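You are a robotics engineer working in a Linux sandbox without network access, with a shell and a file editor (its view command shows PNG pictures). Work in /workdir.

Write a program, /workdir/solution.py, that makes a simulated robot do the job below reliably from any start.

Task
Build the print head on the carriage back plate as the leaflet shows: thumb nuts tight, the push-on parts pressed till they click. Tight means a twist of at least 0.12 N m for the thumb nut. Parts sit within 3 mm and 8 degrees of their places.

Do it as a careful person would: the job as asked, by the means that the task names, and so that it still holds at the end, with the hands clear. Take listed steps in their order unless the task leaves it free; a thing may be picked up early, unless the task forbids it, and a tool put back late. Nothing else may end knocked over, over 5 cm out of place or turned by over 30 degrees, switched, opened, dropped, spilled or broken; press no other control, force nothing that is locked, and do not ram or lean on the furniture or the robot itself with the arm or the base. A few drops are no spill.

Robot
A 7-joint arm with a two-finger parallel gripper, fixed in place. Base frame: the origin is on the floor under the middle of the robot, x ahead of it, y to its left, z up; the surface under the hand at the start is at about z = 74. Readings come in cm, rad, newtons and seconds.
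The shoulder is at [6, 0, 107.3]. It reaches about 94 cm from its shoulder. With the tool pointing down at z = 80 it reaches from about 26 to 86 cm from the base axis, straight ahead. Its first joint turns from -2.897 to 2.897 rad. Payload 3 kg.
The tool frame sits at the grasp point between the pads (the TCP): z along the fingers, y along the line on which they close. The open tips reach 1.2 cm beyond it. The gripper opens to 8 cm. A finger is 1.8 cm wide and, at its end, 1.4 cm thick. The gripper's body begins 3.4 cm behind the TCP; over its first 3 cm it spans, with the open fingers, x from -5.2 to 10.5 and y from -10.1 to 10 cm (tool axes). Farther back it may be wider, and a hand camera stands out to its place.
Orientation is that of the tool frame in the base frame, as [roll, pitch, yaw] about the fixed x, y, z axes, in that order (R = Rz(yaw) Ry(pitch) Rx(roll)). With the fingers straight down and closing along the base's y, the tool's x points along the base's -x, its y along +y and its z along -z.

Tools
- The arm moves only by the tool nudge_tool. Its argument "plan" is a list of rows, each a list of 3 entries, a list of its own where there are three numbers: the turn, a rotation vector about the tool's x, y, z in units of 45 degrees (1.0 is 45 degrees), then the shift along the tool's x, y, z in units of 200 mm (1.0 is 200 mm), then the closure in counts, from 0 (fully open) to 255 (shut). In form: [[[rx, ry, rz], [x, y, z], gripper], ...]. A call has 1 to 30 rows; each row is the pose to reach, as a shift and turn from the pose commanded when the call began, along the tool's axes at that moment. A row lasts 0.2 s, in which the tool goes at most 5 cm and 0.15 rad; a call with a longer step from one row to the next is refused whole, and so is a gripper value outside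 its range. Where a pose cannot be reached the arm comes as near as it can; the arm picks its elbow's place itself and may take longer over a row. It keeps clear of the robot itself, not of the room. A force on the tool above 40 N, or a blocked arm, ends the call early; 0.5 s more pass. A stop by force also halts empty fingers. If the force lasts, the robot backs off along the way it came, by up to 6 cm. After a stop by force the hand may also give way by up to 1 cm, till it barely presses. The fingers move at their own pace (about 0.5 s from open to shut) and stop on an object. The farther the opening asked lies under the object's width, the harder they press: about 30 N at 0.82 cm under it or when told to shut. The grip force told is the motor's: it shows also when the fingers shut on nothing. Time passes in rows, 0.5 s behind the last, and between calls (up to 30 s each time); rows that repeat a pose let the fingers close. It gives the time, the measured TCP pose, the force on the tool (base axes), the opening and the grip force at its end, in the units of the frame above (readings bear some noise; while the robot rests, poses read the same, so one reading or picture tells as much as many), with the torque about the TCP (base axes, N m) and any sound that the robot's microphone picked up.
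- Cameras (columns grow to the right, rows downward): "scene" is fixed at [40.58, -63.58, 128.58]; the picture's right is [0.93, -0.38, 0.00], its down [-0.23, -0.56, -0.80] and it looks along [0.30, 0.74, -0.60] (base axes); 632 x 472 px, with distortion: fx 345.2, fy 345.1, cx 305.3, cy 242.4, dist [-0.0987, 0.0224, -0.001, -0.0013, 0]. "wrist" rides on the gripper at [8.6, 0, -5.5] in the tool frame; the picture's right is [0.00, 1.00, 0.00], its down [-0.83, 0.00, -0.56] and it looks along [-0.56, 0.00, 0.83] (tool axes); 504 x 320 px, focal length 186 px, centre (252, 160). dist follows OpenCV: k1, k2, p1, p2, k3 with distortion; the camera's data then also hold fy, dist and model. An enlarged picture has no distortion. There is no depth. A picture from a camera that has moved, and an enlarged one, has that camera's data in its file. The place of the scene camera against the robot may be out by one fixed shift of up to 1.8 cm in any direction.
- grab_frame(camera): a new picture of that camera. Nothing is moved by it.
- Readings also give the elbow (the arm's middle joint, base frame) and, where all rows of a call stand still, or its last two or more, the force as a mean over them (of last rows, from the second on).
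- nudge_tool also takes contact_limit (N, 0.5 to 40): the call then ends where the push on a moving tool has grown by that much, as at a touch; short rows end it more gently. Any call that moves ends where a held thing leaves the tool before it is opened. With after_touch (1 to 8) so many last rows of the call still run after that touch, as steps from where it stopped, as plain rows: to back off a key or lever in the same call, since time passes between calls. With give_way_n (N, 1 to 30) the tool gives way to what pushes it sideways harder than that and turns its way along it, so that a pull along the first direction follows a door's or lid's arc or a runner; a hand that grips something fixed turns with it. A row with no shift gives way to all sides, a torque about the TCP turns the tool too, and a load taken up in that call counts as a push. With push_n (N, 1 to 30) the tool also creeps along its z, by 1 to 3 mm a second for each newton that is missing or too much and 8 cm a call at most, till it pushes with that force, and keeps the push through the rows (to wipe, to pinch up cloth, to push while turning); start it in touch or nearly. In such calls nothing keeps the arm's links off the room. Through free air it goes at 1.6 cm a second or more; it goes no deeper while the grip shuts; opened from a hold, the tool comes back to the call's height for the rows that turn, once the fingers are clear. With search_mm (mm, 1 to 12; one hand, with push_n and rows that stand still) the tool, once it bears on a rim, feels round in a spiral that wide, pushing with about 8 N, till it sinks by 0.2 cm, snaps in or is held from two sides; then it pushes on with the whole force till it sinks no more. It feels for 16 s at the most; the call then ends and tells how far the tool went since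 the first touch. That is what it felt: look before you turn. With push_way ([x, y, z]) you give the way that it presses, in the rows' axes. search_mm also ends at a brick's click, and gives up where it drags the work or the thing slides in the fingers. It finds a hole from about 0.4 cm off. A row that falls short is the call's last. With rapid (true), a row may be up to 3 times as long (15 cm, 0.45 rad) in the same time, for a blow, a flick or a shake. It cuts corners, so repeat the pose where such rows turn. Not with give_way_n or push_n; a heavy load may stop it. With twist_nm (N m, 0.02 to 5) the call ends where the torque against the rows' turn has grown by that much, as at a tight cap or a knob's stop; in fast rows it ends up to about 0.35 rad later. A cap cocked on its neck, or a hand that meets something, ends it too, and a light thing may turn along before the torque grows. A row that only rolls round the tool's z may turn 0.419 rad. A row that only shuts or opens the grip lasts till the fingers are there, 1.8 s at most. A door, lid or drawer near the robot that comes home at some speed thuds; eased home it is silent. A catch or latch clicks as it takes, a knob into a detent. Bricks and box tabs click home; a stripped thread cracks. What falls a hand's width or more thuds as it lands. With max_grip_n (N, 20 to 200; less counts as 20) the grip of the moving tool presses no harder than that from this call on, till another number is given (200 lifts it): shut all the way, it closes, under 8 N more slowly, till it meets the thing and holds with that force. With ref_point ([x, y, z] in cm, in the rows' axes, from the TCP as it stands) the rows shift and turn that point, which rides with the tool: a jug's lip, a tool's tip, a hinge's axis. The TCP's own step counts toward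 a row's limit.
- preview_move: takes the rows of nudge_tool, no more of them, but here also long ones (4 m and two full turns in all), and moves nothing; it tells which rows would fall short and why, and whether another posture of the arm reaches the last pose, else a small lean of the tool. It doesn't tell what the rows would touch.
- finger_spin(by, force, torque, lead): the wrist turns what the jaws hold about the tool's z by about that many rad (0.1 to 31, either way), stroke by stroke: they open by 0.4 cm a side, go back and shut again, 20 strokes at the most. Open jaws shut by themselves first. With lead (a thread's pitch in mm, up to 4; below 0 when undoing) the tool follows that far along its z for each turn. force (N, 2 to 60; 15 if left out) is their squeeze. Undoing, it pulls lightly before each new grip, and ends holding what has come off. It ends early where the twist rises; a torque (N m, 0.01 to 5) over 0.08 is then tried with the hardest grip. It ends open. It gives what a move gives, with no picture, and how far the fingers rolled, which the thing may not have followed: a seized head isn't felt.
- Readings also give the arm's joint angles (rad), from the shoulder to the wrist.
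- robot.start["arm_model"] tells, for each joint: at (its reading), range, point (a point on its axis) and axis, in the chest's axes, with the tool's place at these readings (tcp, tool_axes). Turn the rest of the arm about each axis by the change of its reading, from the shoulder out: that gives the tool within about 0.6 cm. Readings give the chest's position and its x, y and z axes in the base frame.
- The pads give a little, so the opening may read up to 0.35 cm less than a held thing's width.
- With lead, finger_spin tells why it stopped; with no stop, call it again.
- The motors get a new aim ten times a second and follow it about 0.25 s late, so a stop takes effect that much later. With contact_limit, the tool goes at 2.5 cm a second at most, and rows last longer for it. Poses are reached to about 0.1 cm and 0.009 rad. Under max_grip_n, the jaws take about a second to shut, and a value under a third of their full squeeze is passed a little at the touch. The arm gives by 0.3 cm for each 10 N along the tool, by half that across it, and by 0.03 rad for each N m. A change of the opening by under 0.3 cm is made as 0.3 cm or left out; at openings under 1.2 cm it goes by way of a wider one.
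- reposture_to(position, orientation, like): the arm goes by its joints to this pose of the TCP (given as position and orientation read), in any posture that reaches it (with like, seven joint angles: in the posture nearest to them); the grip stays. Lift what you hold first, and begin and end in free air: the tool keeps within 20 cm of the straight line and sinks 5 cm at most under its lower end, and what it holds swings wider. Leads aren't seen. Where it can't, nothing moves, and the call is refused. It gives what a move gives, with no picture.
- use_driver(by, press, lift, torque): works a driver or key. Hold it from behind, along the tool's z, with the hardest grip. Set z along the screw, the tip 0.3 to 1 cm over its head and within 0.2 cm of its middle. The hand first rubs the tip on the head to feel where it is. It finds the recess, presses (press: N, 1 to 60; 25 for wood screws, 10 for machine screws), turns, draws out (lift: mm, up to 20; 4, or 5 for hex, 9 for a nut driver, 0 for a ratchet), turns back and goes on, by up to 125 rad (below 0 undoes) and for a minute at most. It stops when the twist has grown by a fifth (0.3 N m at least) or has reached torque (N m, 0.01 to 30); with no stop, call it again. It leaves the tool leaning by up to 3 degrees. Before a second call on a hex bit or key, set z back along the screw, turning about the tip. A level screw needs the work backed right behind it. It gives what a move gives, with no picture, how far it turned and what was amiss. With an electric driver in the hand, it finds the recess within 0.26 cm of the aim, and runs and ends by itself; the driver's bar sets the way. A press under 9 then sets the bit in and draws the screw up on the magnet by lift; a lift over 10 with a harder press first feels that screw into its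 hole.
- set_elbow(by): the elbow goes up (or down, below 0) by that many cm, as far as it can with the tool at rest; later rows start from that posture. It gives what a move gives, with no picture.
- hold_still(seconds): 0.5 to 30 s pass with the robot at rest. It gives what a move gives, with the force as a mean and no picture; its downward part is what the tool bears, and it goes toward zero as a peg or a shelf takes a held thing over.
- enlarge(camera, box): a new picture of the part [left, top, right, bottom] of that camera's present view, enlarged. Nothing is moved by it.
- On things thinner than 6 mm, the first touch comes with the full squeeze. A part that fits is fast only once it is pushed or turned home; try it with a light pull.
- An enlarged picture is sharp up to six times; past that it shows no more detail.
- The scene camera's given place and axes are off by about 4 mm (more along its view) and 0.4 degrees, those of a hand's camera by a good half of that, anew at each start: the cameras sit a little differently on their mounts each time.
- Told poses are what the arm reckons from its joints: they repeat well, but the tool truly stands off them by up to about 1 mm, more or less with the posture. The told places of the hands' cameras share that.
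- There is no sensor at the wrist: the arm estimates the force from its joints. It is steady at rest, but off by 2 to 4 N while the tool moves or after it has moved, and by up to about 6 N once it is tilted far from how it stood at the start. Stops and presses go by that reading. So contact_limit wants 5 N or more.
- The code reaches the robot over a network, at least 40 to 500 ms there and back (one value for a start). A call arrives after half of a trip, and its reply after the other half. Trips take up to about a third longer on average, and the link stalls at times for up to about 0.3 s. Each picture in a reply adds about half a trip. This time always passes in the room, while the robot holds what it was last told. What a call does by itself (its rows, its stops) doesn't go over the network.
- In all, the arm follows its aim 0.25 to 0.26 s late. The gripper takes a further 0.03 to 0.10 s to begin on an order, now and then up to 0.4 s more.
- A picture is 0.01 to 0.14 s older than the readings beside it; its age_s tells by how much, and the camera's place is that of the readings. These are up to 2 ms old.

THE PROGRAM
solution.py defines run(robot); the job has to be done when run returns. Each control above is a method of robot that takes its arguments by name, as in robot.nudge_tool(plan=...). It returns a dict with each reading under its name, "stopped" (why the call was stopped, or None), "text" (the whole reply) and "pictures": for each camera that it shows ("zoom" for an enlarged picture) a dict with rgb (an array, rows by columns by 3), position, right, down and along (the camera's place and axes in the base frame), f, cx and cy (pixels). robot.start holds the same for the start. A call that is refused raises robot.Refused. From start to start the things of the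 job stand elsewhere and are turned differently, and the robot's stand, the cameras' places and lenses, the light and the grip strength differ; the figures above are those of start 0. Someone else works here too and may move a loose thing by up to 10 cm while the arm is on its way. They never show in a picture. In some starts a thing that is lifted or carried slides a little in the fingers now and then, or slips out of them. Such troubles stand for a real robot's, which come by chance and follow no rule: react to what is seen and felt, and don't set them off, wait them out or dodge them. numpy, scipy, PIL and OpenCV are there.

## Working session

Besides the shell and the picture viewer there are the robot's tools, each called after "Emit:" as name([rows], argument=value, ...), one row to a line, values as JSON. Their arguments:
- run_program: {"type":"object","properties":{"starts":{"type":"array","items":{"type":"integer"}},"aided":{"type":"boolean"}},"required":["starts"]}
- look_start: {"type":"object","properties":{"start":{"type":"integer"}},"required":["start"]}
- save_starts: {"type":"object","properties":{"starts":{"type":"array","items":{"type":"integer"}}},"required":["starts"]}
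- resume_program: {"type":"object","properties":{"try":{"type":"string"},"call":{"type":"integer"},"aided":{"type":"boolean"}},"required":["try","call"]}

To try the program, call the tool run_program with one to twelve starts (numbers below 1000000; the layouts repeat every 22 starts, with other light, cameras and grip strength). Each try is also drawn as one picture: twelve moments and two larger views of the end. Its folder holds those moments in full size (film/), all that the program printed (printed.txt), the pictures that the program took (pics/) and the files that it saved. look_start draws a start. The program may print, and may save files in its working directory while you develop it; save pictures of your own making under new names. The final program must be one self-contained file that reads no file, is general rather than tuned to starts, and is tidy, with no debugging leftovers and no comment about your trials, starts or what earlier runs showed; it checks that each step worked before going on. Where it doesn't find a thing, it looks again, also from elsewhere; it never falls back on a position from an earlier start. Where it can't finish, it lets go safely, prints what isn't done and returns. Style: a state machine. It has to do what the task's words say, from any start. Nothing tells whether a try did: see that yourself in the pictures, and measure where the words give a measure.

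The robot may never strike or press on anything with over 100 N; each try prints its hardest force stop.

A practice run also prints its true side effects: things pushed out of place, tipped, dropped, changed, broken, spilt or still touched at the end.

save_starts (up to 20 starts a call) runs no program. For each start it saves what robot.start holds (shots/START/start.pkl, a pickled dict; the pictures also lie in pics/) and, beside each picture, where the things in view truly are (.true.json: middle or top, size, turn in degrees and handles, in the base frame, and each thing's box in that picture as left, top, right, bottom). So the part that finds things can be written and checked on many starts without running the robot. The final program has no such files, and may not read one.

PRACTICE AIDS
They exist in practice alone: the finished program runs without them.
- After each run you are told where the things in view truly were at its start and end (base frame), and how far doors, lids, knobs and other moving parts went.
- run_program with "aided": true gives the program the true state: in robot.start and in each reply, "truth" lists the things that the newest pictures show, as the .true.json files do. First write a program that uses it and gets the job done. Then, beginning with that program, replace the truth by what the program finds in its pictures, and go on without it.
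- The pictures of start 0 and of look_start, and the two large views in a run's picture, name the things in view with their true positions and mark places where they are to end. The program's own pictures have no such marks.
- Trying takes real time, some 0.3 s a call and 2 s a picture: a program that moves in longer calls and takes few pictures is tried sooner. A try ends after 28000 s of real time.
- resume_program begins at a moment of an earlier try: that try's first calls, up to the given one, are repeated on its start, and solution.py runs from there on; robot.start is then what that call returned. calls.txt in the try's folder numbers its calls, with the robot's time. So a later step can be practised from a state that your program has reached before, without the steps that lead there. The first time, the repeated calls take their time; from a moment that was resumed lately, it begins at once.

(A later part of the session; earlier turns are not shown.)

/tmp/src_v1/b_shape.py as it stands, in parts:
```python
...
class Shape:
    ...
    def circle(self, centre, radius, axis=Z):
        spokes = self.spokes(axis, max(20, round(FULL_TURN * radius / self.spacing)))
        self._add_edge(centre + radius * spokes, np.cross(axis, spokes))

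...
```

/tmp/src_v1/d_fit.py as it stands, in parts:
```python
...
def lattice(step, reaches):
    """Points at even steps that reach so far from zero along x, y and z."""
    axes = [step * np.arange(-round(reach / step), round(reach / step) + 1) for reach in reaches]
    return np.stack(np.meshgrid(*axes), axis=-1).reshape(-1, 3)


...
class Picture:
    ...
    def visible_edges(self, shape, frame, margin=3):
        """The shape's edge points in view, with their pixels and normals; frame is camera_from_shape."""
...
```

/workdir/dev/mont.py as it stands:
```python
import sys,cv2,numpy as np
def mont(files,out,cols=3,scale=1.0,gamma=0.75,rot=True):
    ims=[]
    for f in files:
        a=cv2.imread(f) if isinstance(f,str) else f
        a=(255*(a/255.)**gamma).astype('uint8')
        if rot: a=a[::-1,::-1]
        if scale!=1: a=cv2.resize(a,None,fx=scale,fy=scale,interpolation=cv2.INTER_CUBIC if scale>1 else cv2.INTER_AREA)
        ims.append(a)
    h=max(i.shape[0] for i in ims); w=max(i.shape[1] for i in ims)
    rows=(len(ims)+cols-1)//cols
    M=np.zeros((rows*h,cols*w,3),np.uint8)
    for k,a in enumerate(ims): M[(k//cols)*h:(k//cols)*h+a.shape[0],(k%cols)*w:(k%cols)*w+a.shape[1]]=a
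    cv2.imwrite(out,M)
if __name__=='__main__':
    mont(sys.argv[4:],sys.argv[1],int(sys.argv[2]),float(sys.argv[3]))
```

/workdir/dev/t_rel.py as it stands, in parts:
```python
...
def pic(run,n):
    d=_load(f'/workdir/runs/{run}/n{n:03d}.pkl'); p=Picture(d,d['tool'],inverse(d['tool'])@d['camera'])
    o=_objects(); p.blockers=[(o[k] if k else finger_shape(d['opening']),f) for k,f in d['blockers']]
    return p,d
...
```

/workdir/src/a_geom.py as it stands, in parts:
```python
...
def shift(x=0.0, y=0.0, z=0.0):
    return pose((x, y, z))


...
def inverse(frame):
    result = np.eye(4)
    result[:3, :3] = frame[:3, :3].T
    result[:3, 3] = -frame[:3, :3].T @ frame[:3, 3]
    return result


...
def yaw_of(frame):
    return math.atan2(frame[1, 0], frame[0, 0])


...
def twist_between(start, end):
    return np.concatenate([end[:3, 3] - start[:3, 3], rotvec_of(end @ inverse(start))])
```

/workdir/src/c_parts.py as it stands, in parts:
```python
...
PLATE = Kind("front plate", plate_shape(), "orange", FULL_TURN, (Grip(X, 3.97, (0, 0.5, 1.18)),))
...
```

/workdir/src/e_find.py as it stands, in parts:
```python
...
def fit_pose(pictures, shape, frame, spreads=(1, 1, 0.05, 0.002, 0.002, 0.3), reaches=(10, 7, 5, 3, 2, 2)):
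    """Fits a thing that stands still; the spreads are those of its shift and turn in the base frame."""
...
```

```bash
cd /workdir && grep -v "scan\|close look\|^--" runs/019_start3/log.txt | cut -c1-170 | tail -n +71 | head -32; r=runs/019_start3; python3 dev/mont.py /tmp/m.png 3 1.1 $r/n015.jpg $r/n016.jpg $r/n017.jpg $r/n026.jpg $r/n028.jpg $r/n023.jpg
```

```text
520 held 0.97 [-.00 -.00 .00 .000 .001 .000] [.02 .01 .00] #29
520 base front plate 0.41 [116.00] [.11 .22 .00 -.000 .000 .000] #30
521 over [.01 -.02 -.33 .003 .001 .001]
523 lower 0.97 of 0.97 [.04 .00 .97 .003 .001 .001] [-.70 1.40 2.10]  row 6: touch
524 nudge 0.27 [.01 .01 .27 .003 .001 -.001] [.10 1.90 2.20]  
526 lower 0.14 of 0.97 [.04 .05 .14 .005 .000 .001] [-1.30 -.20 7.90]  
527 press 14 0.12 [.05 .05 .12 .007 -.004 -.001] [-1.20 -.30 13.50]  
529 ! heard: snap
529 press 20 0.01 [.08 .09 .01 .007 -.004 -.001] [-2.90 -2.90 20.30] {'heard': 'snap'} 
530 press 26 0.01 [.10 .12 .01 .007 -.004 .001] [-4.40 -4.80 26.80]  
533 base front plate 0.34 [35.00] [.14 -.13 -.00 -.000 -.000 .000] #31
533 CHECK green duct 0.35 [184.00] [.05 .10 -.19 .013 -.006 -.013] #32
536 base front plate 0.40 [106.00] [.08 -.18 .00 .000 .000 -.001] #33
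536 CHECK green duct 0.20 [244.00] [-.01 .12 .08 -.003 -.000 -.013] #34
536 LOST green duct [41.06 46.79 87.25] time_s: 536.4
position: [41.06, 46.79, 87.25]
orientation: [-3.138, 0.002, -2.712]
ft_force: [-1.1, 2.1, 0.6]
wrist_torque: [-0.06, -0.08, 0.12]
gripper_width: 8.0
grasp_force: 0.0
joint angles: [0.737, 0.4, 0.192, 2.091, -0.129, 0.66, 0.586]
elbow: [19.59, 14.39, 133.31]
joints allow a turn about the tool's z of: [2.269, -4.712]
chest position: [-0.0, 0.01, 107.3]
chest axes: [[1.0, 0.0, 0.0], [0.0, 1.0, 0.0], [0.0, 0.0, 1.0]]
```

View /tmp/m.png

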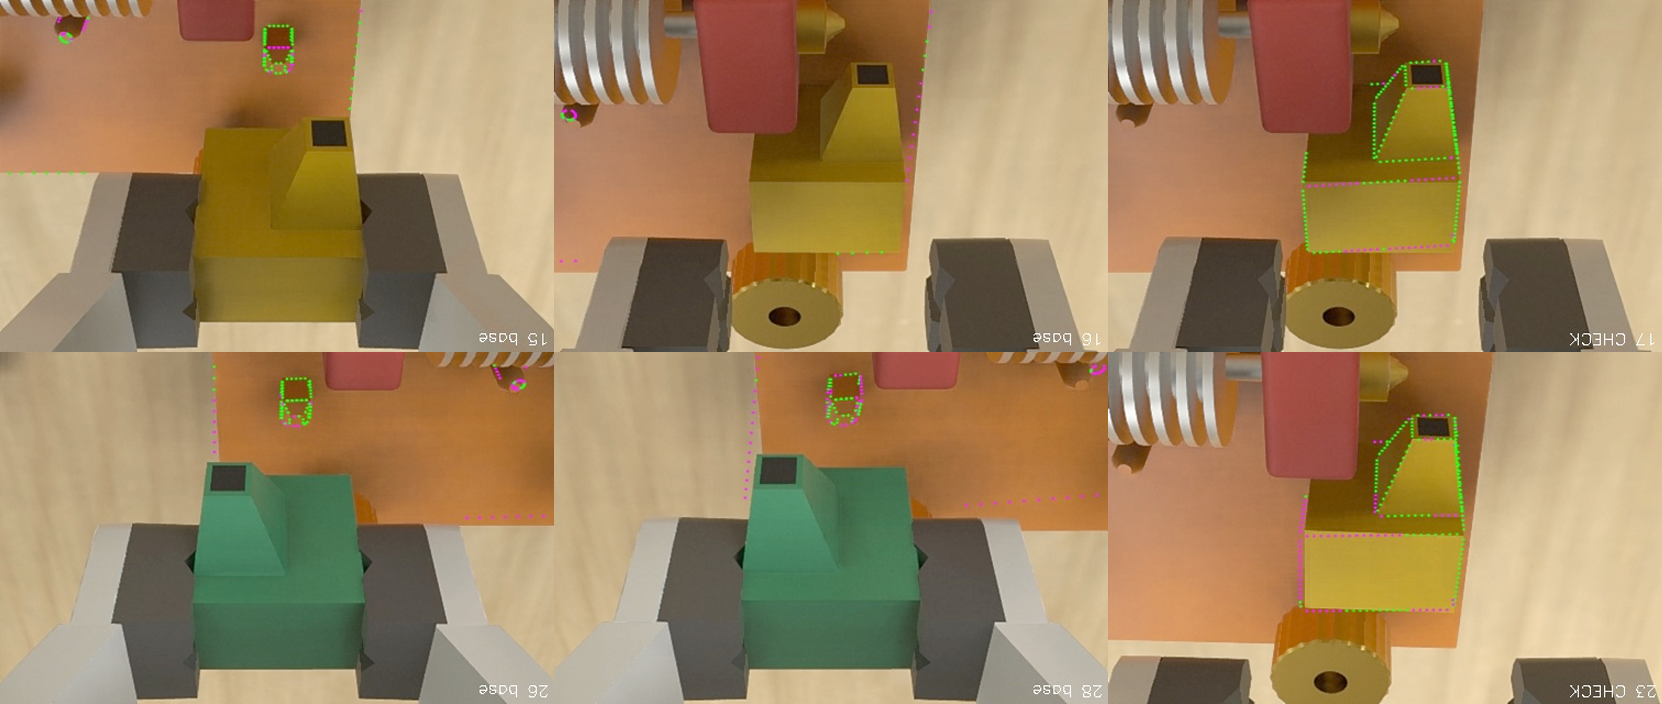

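```bash
cd /workdir && cat src/b_shape.py src/d_fit.py src/e_find.py | grep -v '^$\|^# ---'
```

```text
# Shapes: convex solids that hide things, and the edges by which a part is found in a picture
class Shape:
    def __init__(self, spacing=0.12, margin=0.03):
        self.spacing = spacing
        self.margin = margin
        self.solids = []
        self.barrels = []
        self.points = np.zeros((0, 3))
        self.tangents = np.zeros((0, 3))
    def _add_edge(self, points, tangents):
        self.points = np.vstack([self.points, points])
        self.tangents = np.vstack([self.tangents, np.broadcast_to(tangents, points.shape)])
    def _along(self, start, end):
        count = max(2, round(norm(np.subtract(end, start)) / self.spacing))
        return np.linspace(start, end, count + 2)[1:-1]
    def line(self, start, end):
        self._add_edge(self._along(start, end), unit(np.subtract(end, start)))
    def outline(self, corners):
        for start, end in zip(corners, np.roll(corners, -1, axis=0)):
            self.line(start, end)
    @staticmethod
    def spokes(axis, count):
        first = unit(np.cross(axis, X if abs(axis[0]) < 0.9 else Y))
        angles = np.linspace(0, FULL_TURN, count, endpoint=False)[:, None]
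        return np.cos(angles) * first + np.sin(angles) * np.cross(axis, first)
    def circle(self, centre, radius, axis=Z):
        spokes = self.spokes(axis, max(20, round(FULL_TURN * radius / self.spacing)))
        self._add_edge(centre + radius * spokes, np.cross(axis, spokes))
    def solid(self, corners, paint=None):
        corners = np.array(corners, float)
        planes = np.unique(ConvexHull(corners).equations.round(6), axis=0)
        self.solids.append((corners, planes, paint))
    def prism(self, lower, upper, paint=None, edges=True):
        self.solid(np.vstack([lower, upper]), paint)
        if edges:
            self.outline(np.array(lower, float))
            self.outline(np.array(upper, float))
            for start, end in zip(lower, upper):
                self.line(start, end)
    def box(self, xs, ys, zs, paint=None, edges=True):
        self.prism(rectangle(xs, ys, zs[0]), rectangle(xs, ys, zs[1]), paint, edges)
    def barrel(self, start, end, radius, paint=None, end_radius=None, rims=(True, True), sides=True):
        """A cylinder or a cone."""
        start, end = np.array(start, float), np.array(end, float)
        end_radius = radius if end_radius is None else end_radius
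        axis = unit(end - start)
        spokes = self.spokes(axis, 16)
        self.solid(np.vstack([start + radius * spokes, end + end_radius * spokes]), paint)
        for wanted, centre, size in zip(rims, (start, end), (radius, end_radius)):
            if wanted:
                self.circle(centre, size, axis)
        if sides:
            self.barrels.append((start, end, radius, end_radius))
    def pin(self, foot, height, radius, tip_radius, taper):
        shoulder, tip = np.add(foot, Z * (height - taper)), np.add(foot, Z * height)
        self.barrel(foot, shoulder, radius, rims=(True, False))
        self.barrel(shoulder, tip, radius, end_radius=tip_radius, rims=(False, True), sides=False)
    def arch(self, outer, inner, depth, underside, top):
        """The edges of two legs under a bridge; the widths and the depth are taken from the middle."""
        half = [(inner, underside), (inner, 0), (outer, 0), (outer, top)]
        section = half + [(-x, z) for x, z in reversed(half)]
        for y in span(depth):
            self.outline(np.array([(x, y, z) for x, z in section]))
        for x, z in section:
            self.line((x, -depth, z), (x, depth, z))
    def edges_from(self, eye):
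        """Points and tangents of the fixed edges and of the barrels' outlines, seen from a point."""
        points, tangents = [self.points], [self.tangents]
        for start, end, radius, end_radius in self.barrels:
            axis, length = unit(end - start), norm(end - start)
            height = (eye - start) @ axis
            outward = eye - start - height * axis
            cosine = (radius + (end_radius - radius) * height / length) / max(norm(outward), 1e-9)
            if abs(cosine) < 0.9:
                for side in (-1, 1):
                    spoke = cosine * unit(outward) + side * math.sqrt(1 - cosine**2) * np.cross(axis, unit(outward))
                    foot, head = start + radius * spoke, end + end_radius * spoke
                    points.append(self._along(foot, head))
                    tangents.append(np.broadcast_to(unit(head - foot), points[-1].shape))
        return np.vstack(points), np.vstack(tangents)
    def hides(self, points, eye, margin=-0.015):
        """Which of the points are out of sight from the eye."""
        hidden = np.zeros(len(points), bool)
        for _, planes, _ in self.solids:
            at_point = points @ planes[:, :3].T + planes[:, 3] - margin
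            rate = (planes[:, :3] @ eye + planes[:, 3] - margin) - at_point
            crossing = -at_point / np.where(np.abs(rate) < 1e-9, 1e-9, rate)
            enters = np.where(rate <= -1e-9, crossing, 0).max(axis=1).clip(min=0)
            leaves = np.where(rate > -1e-9, crossing, 1).min(axis=1).clip(max=1)
            hidden |= enters < leaves
        return hidden
    @property
    def corners(self):
        return np.vstack([corners for corners, _, _ in self.solids])
def rectangle(xs, ys, z):
    return np.array([(xs[0], ys[0], z), (xs[1], ys[0], z), (xs[1], ys[1], z), (xs[0], ys[1], z)], float)
def span(half, middle=0.0):
    return middle - half, middle + half
# Pictures, and fitting shapes to the edges in them
WEAKEST_EDGE = 2.5
PIXEL_SPREAD = 1.5
DIRECTIONS = 8
def disc(radius):
    size = 2 * round(radius) + 1
    return cv2.getStructuringElement(cv2.MORPH_ELLIPSE, (size, size))
def lattice(step, reaches):
    """Points at even steps that reach so far from zero along x, y and z."""
    axes = [step * np.arange(-round(reach / step), round(reach / step) + 1) for reach in reaches]
    return np.stack(np.meshgrid(*axes), axis=-1).reshape(-1, 3)
def camera_pose(data):
    left, _, right = np.linalg.svd(np.array([data["right"], data["down"], data["along"]]).T)
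    frame = pose(data["position"])
    frame[:3, :3] = left @ right
    return frame
def sample(image, pixels):
    pixels = np.asarray(pixels, np.float32)
    return cv2.remap(image, pixels[..., 0], pixels[..., 1], cv2.INTER_LINEAR, borderMode=cv2.BORDER_REPLICATE)
class Picture:
    """A picture of the hand camera; blockers are (shape, camera_from_shape) of things known to be in view."""
    def __init__(self, data, tool, mount, blockers=()):
        self.rgb = np.asarray(data["rgb"])
        self.focal = data["f"]
        self.centre = np.array([data["cx"], data["cy"]]) - 0.5
        self.size = np.array(self.rgb.shape[1::-1])
        self.tool = tool
        self.camera = tool @ mount
        self.blockers = list(blockers)
        self._spread_maps = {}
    @cached_property
    def gradients(self):
        tone = cv2.GaussianBlur(np.sqrt(self.rgb.astype(np.float32) + 8), (0, 0), 1.0)
        slopes = [cv2.Sobel(tone, cv2.CV_32F, dx, 1 - dx, scale=1 / 8) for dx in (1, 0)]
        grain = np.median(np.linalg.norm(slopes[0], axis=2)) + 0.004
        return [slope / grain for slope in slopes]
    @cached_property
    def edge_maps(self):
        """For each of some directions, how sure it is that an edge runs across it: from 0 to 1 for each pixel."""
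        right, down = self.gradients
        xx, xy, yy = ((first * second).sum(axis=2) for first, second in ((right, right), (right, down), (down, down)))
        maps = []
        for angle in np.arange(DIRECTIONS) * math.pi / DIRECTIONS:
            cos, sin = math.cos(angle), math.sin(angle)
            across = np.abs(cos * cos * xx + 2 * cos * sin * xy + sin * sin * yy)
            strength = np.maximum(np.sqrt(across) - 1.2 * np.sqrt(np.abs(xx + yy - across)) - 1.5, 0)
            maps.append(strength / (strength + 4))
        return maps
    def match(self, shape, frame, offsets, tolerance):
        """How well the shape's edges lie on the picture's within tolerance, if camera_from_shape is shifted by each offset."""
        points, _, normals = self.visible_edges(shape, frame, margin=-40)
        if len(points) < 10:
            return np.zeros(len(offsets))
        every = slice(None, None, math.ceil(len(points) / 160))
        radius = int(np.clip(round(tolerance * self.focal / frame[2, 3]), 1, 20))
        if radius not in self._spread_maps:
            spread = [cv2.GaussianBlur(cv2.dilate(one, disc(radius)), (0, 0), radius / 2) for one in self.edge_maps]
            self._spread_maps[radius] = np.pad(spread, ((0, 0), (1, 1), (1, 1)), constant_values=0.2)
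        directions = np.round(np.arctan2(normals[every, 1], normals[every, 0]) * DIRECTIONS / math.pi).astype(int) % DIRECTIONS
        moved = (apply(frame, points[every]) + offsets[:, None]).astype(np.float32)
        columns, rows = np.moveaxis(np.clip(self.pixels(moved) + 1.5, 0, self.size + 1).astype(int), 2, 0)
        return self._spread_maps[radius][directions, rows, columns].mean(axis=1)
    def pixels(self, points):
        """Pixels of points that are given in the camera's frame."""
        return self.centre + self.focal * points[..., :2] / np.maximum(points[..., 2:], 0.1)
    def project(self, points):
        return self.pixels(apply(inverse(self.camera), points))
    def inside(self, pixels, margin=0):
        return ((pixels >= margin) & (pixels <= self.size - 1 - margin)).all(axis=-1)
    def onto_level(self, pixels, height):
        """Where the rays through the pixels meet a level plane."""
        flat = (np.asarray(pixels, float) - self.centre) / self.focal
        rays = np.concatenate([flat, np.ones_like(flat[..., :1])], axis=-1) @ self.camera[:3, :3].T
        return self.camera[:3, 3] + rays * (height - self.camera[2, 3]) / np.minimum(rays[..., 2:], -1e-3)
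    def visible_edges(self, shape, frame, margin=3):
        """The shape's edge points in view, with their pixels and normals; frame is camera_from_shape."""
        eye = inverse(frame)[:3, 3]
        points, tangents = shape.edges_from(eye)
        pixels = self.pixels(apply(frame, points))
        along = self.pixels(apply(frame, points + 0.01 * tangents)) - pixels
        keep = self.inside(pixels, margin) & (np.linalg.norm(along, axis=1) > 0.002 * self.focal / norm(eye))
        keep[keep] = ~shape.hides(points[keep], eye)
        for blocker, place in self.blockers:
            back = inverse(place)
            keep[keep] = ~blocker.hides(apply(back @ frame, points[keep]), back[:3, 3], blocker.margin)
        return points[keep], pixels[keep], unit(along[keep])[:, ::-1] * (1, -1)
    def edge_strength(self, pixels, normals):
        """How much the picture changes across the given directions and not along them, in units of its grain."""
        right, down = (sample(slope, pixels) for slope in self.gradients)
        nx, ny = normals[..., :1], normals[..., 1:]
        across = np.linalg.norm(right * nx + down * ny, axis=-1)
        return np.maximum(across - 0.6 * np.linalg.norm(down * nx - right * ny, axis=-1), 0)
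    def nearest_edges(self, pixels, normals, reach):
        """Offset along each normal to the likeliest edge within reach, and the weight that it deserves."""
        steps = np.arange(-math.ceil(reach) - 1, math.ceil(reach) + 2, dtype=np.float32)
        strength = self.edge_strength(pixels[:, None] + steps[:, None] * normals[:, None], normals[:, None])
        before, middle, after = strength[:, :-2], strength[:, 1:-1], strength[:, 2:]
        peaks = (middle >= before) & (middle > after) & (middle > WEAKEST_EDGE)
        score = peaks * np.sqrt(np.minimum(middle, 40)) * np.exp(-((steps[1:-1] / reach) ** 2))
        rows, best = np.arange(len(pixels)), score.argmax(axis=1)
        before, middle, after = before[rows, best], middle[rows, best], after[rows, best]
        offsets = steps[1:-1][best] + 0.5 * (after - before) / np.maximum(2 * middle - before - after, 1e-6)
        found = peaks[rows, best]
        return np.where(found, offsets, 0), found * middle**2 / (middle**2 + (2 * WEAKEST_EDGE) ** 2)
@dataclass
class Fit:
    state: np.ndarray
    spread: np.ndarray
    shares: list
    counts: list
    frame: np.ndarray = None
    @property
    def share(self):
        """The part of all edge points in view that lie on an edge of their picture."""
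        return float(np.dot(self.shares, self.counts) / max(sum(self.counts), 1))
def fit_edges(sights, frames_of, spreads, start=None, reaches=(10, 7, 5, 3, 2, 2)):
    """Finds the state that lays each (picture, shape) of sights on its edges.
    frames_of(state) gives camera_from_shape for each sight; spreads tell how far from zero the state is expected.
    """
    spreads = np.asarray(spreads, float)
    state = np.zeros(len(spreads)) if start is None else np.array(start, float)
    for reach in reaches:
        matches = []
        for (picture, shape), frame in zip(sights, frames_of(state)):
            points, pixels, normals = picture.visible_edges(shape, frame)
            offsets, weights = picture.nearest_edges(pixels, normals, reach) if len(points) else (np.zeros(0),) * 2
            matches.append((points, normals, (pixels * normals).sum(axis=1) + offsets, weights))
        def misfits(trial):
            return [
                (picture.pixels(apply(frame, points)) * normals).sum(axis=1) - goals
                for (picture, _), frame, (points, normals, goals, _) in zip(sights, frames_of(trial), matches)
            ]
        misfit = np.concatenate(misfits(state))
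        trust = np.concatenate([match[3] for match in matches])
        slopes = np.stack([np.concatenate(misfits(state + step)) - misfit for step in np.eye(len(state)) * 1e-4], 1) / 1e-4
        step = np.zeros(len(state))
        for scale in (0.7, 0.5, 0.35, 0.3):
            weights = trust / (1 + ((misfit + slopes @ step) / (scale * reach)) ** 2) ** 2 / PIXEL_SPREAD**2
            normal = slopes.T @ (slopes * weights[:, None]) + np.diag(spreads**-2)
            step = -np.linalg.solve(normal, slopes.T @ (weights * misfit) + state / spreads**2)
        state = state + step
    hits = [(np.abs(misfit) < 1.2) & (match[3] > 0) for misfit, match in zip(misfits(state), matches)]
    shares = [float(hit.mean()) if len(hit) else 0.0 for hit in hits]
    return Fit(state, np.sqrt(np.diag(np.linalg.inv(normal))), shares, [len(hit) for hit in hits])
# Finding things on the bench
TABLE = 74.0
def tints_of(picture):
    """Lightness, redness and blueness of each pixel, as logarithms, against those of the bench's wood."""
    red, green, blue = np.moveaxis(np.log(cv2.GaussianBlur(picture.rgb.astype(np.float32), (0, 0), 0.8) + 8), 2, 0)
    tints = np.dstack([green, red - green, blue - green])
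    wood = np.array([np.median(green), 0.16, -0.3])
    for tolerance in (0.22, 0.12, 0.08):
        near = np.linalg.norm((tints - wood) * (0.15, 1, 1), axis=2) < tolerance
        if near.any():
            wood = np.median(tints[near], axis=0)
    return tints - wood.astype(np.float32)
def jig_guesses(picture):
    """Poses of grey rectangles of about the jig's size."""
    cell = 0.25
    corner = picture.camera[:2, 3] - 60
    grid = corner + cell * np.dstack(np.mgrid[:480, :480][::-1])
    pixels = picture.project(np.dstack([grid, np.full(grid.shape[:2], TABLE + 0.5)]))
    tints = sample(tints_of(picture), pixels)
    grey = picture.inside(pixels) & (tints[..., 2] > 0.17) & (np.abs(tints[..., 1] + 0.15) < 0.2)
    grey = cv2.morphologyEx(ndimage.binary_fill_holes(grey).astype(np.uint8), cv2.MORPH_OPEN, disc(3 / cell))
    for contour in cv2.findContours(grey, cv2.RETR_EXTERNAL, cv2.CHAIN_APPROX_NONE)[0]:
        centre, (length, width), degrees = cv2.minAreaRect(contour)
        if length < width:
            length, width, degrees = width, length, degrees + 90
        if abs(length * cell - 17.6) < 3 and abs(width * cell - 10.4) < 2.5:
            yield pose((*(corner + cell * np.array(centre)), TABLE), Z * math.radians(degrees))
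def fit_pose(pictures, shape, frame, spreads=(1, 1, 0.05, 0.002, 0.002, 0.3), reaches=(10, 7, 5, 3, 2, 2)):
    """Fits a thing that stands still; the spreads are those of its shift and turn in the base frame."""
    backs = [inverse(picture.camera) for picture in pictures]
    sights = [(picture, shape) for picture in pictures]
    fit = fit_edges(sights, lambda state: [back @ nudged(frame, state) for back in backs], spreads, reaches=reaches)
    fit.frame = nudged(frame, fit.state)
    return fit
# Least and most lightness, redness and blueness of each paint
PAINTS = {
    "orange": ((-1.4, 0.22, -1.3), (0.5, 0.8, -0.08)),
    "red": ((-2.2, 0.5, -0.08), (0.1, 2.0, 0.7)),
    "teal": ((-1.6, -2.0, 0.1), (0.6, -0.42, 0.56)),
    "green": ((-1.6, -2.0, -0.6), (0.6, -0.42, 0.14)),
    "blue": ((-2.0, -2.0, 0.5), (0.4, -0.28, 2.0)),
    "yellow": ((-1.4, -0.2, -4.0), (0.9, 0.3, -0.4)),
    "brass": ((-1.4, -0.2, -1.3), (1.2, 0.25, -0.2)),
    "black": ((-4.0, -0.36, -0.05), (-0.65, 0.25, 0.7)),
    "steel": ((-0.7, -0.32, 0.09), (1.2, 0.04, 0.5)),
}
def grown(mask, radius):
    return cv2.dilate(mask.astype(np.uint8), disc(radius)) > 0
def silhouette(picture, thing, paint=None):
    mask = np.zeros(picture.size[::-1], np.uint8)
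    for corners, _, own in thing.kind.shape.solids:
        if paint in (None, own):
            pixels = np.clip(picture.project(apply(thing.frame, corners)), -9999, 9999)
            cv2.fillConvexPoly(mask, cv2.convexHull(pixels.round().astype(np.int32)), 1)
    return mask > 0
def patches(picture, mask, kind, level):
    """Pixels at which the mask has a patch of about the size of the kind's painted body, the clearest first."""
    distance = norm(picture.onto_level(picture.size / 2, level) - picture.camera[:3, 3])
    radius = math.sqrt(np.ptp(kind.painted[:, :2], axis=0).prod() / math.pi) * picture.focal / distance
    shrink = min(1.0, 6 / radius)
    small = cv2.resize(mask.astype(np.float32), None, fx=shrink, fy=shrink, interpolation=cv2.INTER_AREA)
    core, around = (cv2.GaussianBlur(small, (0, 0), width * radius * shrink, borderType=cv2.BORDER_CONSTANT) for width in (0.6, 1.5))
    response = core - around
    rows, columns = np.nonzero((response > 0.16) & (response == cv2.dilate(response, disc(radius * shrink))))
    order = np.argsort(-response[rows, columns])
    return np.minimum((np.column_stack([columns, rows])[order] + 0.5) / shrink - 0.5, picture.size - 1)
def search(picture, shape, frames, reach, step, spreads):
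    """The best fit of the shape within reach, sideways, of any of the frames."""
    back = inverse(picture.camera)
    offsets = lattice(step, (reach, reach, 0))
    scores = np.array([picture.match(shape, back @ frame, offsets @ back[:3, :3].T, 0.7 * step) for frame in frames])
    best = np.argsort(-scores.max(axis=1))[:3]
    starts = [shift(*offsets[scores[index].argmax()]) @ frames[index] for index in best]
    pixels = max(3.0, 1.5 * step * picture.focal / norm((back @ frames[0])[:3, 3]))
    fits = [fit_pose([picture], shape, start, spreads, (*np.geomspace(pixels, 2, 4), 2)) for start in starts]
    return max(fits, key=lambda fit: fit.share)
LYING = (0.5, 0.5, 0.02, 0.002, 0.002, 0.2)
def identify(picture, kind, pixel, rests, level):
    """The kind's best fit to the patch at the pixel."""
    reach = 0.3 * kind.radius + 0.3
    step = max(0.1, reach / 6)
    anchor = (kind.painted.min(axis=0) + kind.painted.max(axis=0)) / 2
    fits = []
    for rest in rests:
        period = kind.period if abs(rest[2, 2]) > 0.9 else FULL_TURN
        count = max(1, math.ceil(period * kind.radius / step / 2))
        spot = picture.onto_level(pixel, level + apply(rest, anchor)[2])
        turned = [turn(Z, period * index / count) @ rest for index in range(count)]
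        frames = [shift(*(spot - apply(frame, anchor))) @ frame for frame in turned]
        fits.append(search(picture, kind.shape, frames, reach, step, LYING))
    best = max(fits, key=lambda fit: fit.share)
    return Thing(kind, best.frame, best.share)
def bare_wood(tints):
    return (np.hypot(tints[..., 1], tints[..., 2]) < 0.11 + 0.08 * np.abs(tints[..., 0])) & (tints[..., 0] > -1.2)
def detect(picture, known=(), kinds=KINDS, any_way=False, level=TABLE):
    """The parts in the picture besides the known ones, and the doubtful ones."""
    tints = tints_of(picture)
    wood = bare_wood(tints)
    taken = np.zeros(picture.size[::-1], bool)
    for thing in known:
        taken |= grown(silhouette(picture, thing), 3)
    found, hints = [], []
    for kind in kinds:
        low, high = PAINTS[kind.paint]
        mask = ndimage.binary_fill_holes(((tints > low) & (tints < high)).all(axis=2) & ~taken) & ~taken
        for pixel in patches(picture, mask, kind, level):
            place = picture.onto_level(pixel, level + 1)
            around = picture.project(place + (kind.radius + 0.6) * Shape.spokes(Z, 24))
            if taken[round(pixel[1]), round(pixel[0])] or sample((wood | taken).astype(np.float32), around[None]).mean() < 0.4:
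                continue
            thing = identify(picture, kind, pixel, kind.rests if any_way else kind.rests[: 1 + (kind is CLAMP)], level)
            body = silhouette(picture, thing, kind.paint)
            seen = picture.inside(picture.project(thing.corners), 2).mean()
            if thing.share > 0.56 and seen > 0.7 and mask[body].mean() > 0.25:
                found.append(thing)
                taken |= grown(silhouette(picture, thing), 3)
            else:
                hints.append(thing)
    return found, hints
```

```bash
cd /workdir && cat dev/tools.py | head -40; cat > /tmp/t.py <<'EOF'
exec(open('/workdir/dev/t_rel.py').read())
ims=[]
for n in (15,26,30):
    p,d=pic('019_start3',n); f0=d['things'][0][1]
    res=[]
    for o in lattice(0.1,(.4,.4,0)):
        f=fit_pose([p],PLATE.shape,shift(*o)@f0,(.12,.12,.03,.001,.001,.008),(4,3,2,2)); res.append((round(f.share,2),tuple(twist_between(f0,f.frame)[[0,1,5]].round(2)),f))
    res.sort(key=lambda r:-r[0]); print(n,yaw_of(f0),f0[:3,3],list(dict.fromkeys((r[0],tuple(map(float,r[1]))) for r in res))[:8])
    im=p.rgb[...,::-1].copy(); raw=im.copy()
    pts,px,nn=p.visible_edges(PLATE.shape,inverse(p.camera)@res[0][2].frame)
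    big=cv2.resize(im,None,fx=2,fy=2,interpolation=cv2.INTER_CUBIC)
    for q in px: cv2.circle(big,tuple(int(round((v+.25)*2*16)) for v in q),14,(255,255,0),-1,cv2.LINE_AA,4)
    ims.append(big[::-1,::-1][:400])
cv2.imwrite('/tmp/m.png',np.vstack(ims))
EOF
python3 /tmp/t.py
```

```text
import pickle,sys,glob,os,time
sys.path.insert(0,'/workdir/dev')
from mont import mont
def use(*names):
    g=sys._getframe(1).f_globals
    for n in names:
        f=glob.glob(f'/workdir/src/{n}_*.py')[0]
        exec(compile(open(f).read(),f,'exec'),g)
def overlay(pic,items,scale=2,crop=None):
    import cv2,numpy as np
    im=cv2.resize((255*(pic.rgb[...,::-1]/255.)**0.75).astype('uint8'),None,fx=scale,fy=scale,interpolation=cv2.INTER_CUBIC)
    for shape,frame in items:
        pts,px,n=pic.visible_edges(shape,frame)
        if not len(pts): continue
        off,w=pic.nearest_edges(px,n,2)
        for p,o,ww in zip(px,off,w):
            c=(0,255,0) if (ww>0 and abs(o)<1.2) else (255,0,255)
            cv2.circle(im,tuple(int(round(((v+0.5)*scale-0.5)*16)) for v in p),14,c,-1,cv2.LINE_AA,4)
    return im
def loadp(path):
    import numpy as np
    g=sys._getframe(1).f_globals; d=pickle.load(open(path,'rb'))
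    return g['Picture'](d,d['tool'],g['inverse'](d['tool'])@d['camera'])
15 -0.8068132371145147 [41.74 50.85 77.07] [(0.76, (0.01, -0.02, -0.0)), (0.73, (0.0, -0.01, -0.0)), (0.72, (-0.0, -0.01, -0.0)), (0.72, (-0.01, 0.0, -0.0)), (0.71, (0.0, -0.02, -0.0)), (0.71, (-0.01, -0.01, -0.0)), (0.71, (-0.01, -0.0, -0.0)), (0.55, (0.25, -0.25, 0.0))]
26 -0.8359355249730175 [42.   51.02 77.08] [(0.68, (0.0, 0.0, -0.0)), (0.67, (-0.02, 0.02, 0.0)), (0.66, (-0.01, 0.01, 0.0)), (0.66, (0.01, -0.0, -0.0)), (0.65, (0.01, -0.0, -0.0)), (0.55, (0.07, -0.09, 0.0)), (0.46, (-0.13, 0.12, 0.0)), (0.4, (0.14, -0.12, -0.0))]
30 -0.9262021206354966 [42.11 51.24 77.07] [(0.49, (-0.0, -0.01, -0.0)), (0.47, (0.02, 0.01, -0.0)), (0.46, (-0.02, 0.01, 0.0)), (0.45, (-0.02, 0.0, 0.0)), (0.44, (0.0, 0.01, 0.0)), (0.41, (-0.0, 0.0, 0.0)), (0.36, (0.15, -0.15, 0.0)), (0.35, (-0.17, 0.17, 0.0))]
```

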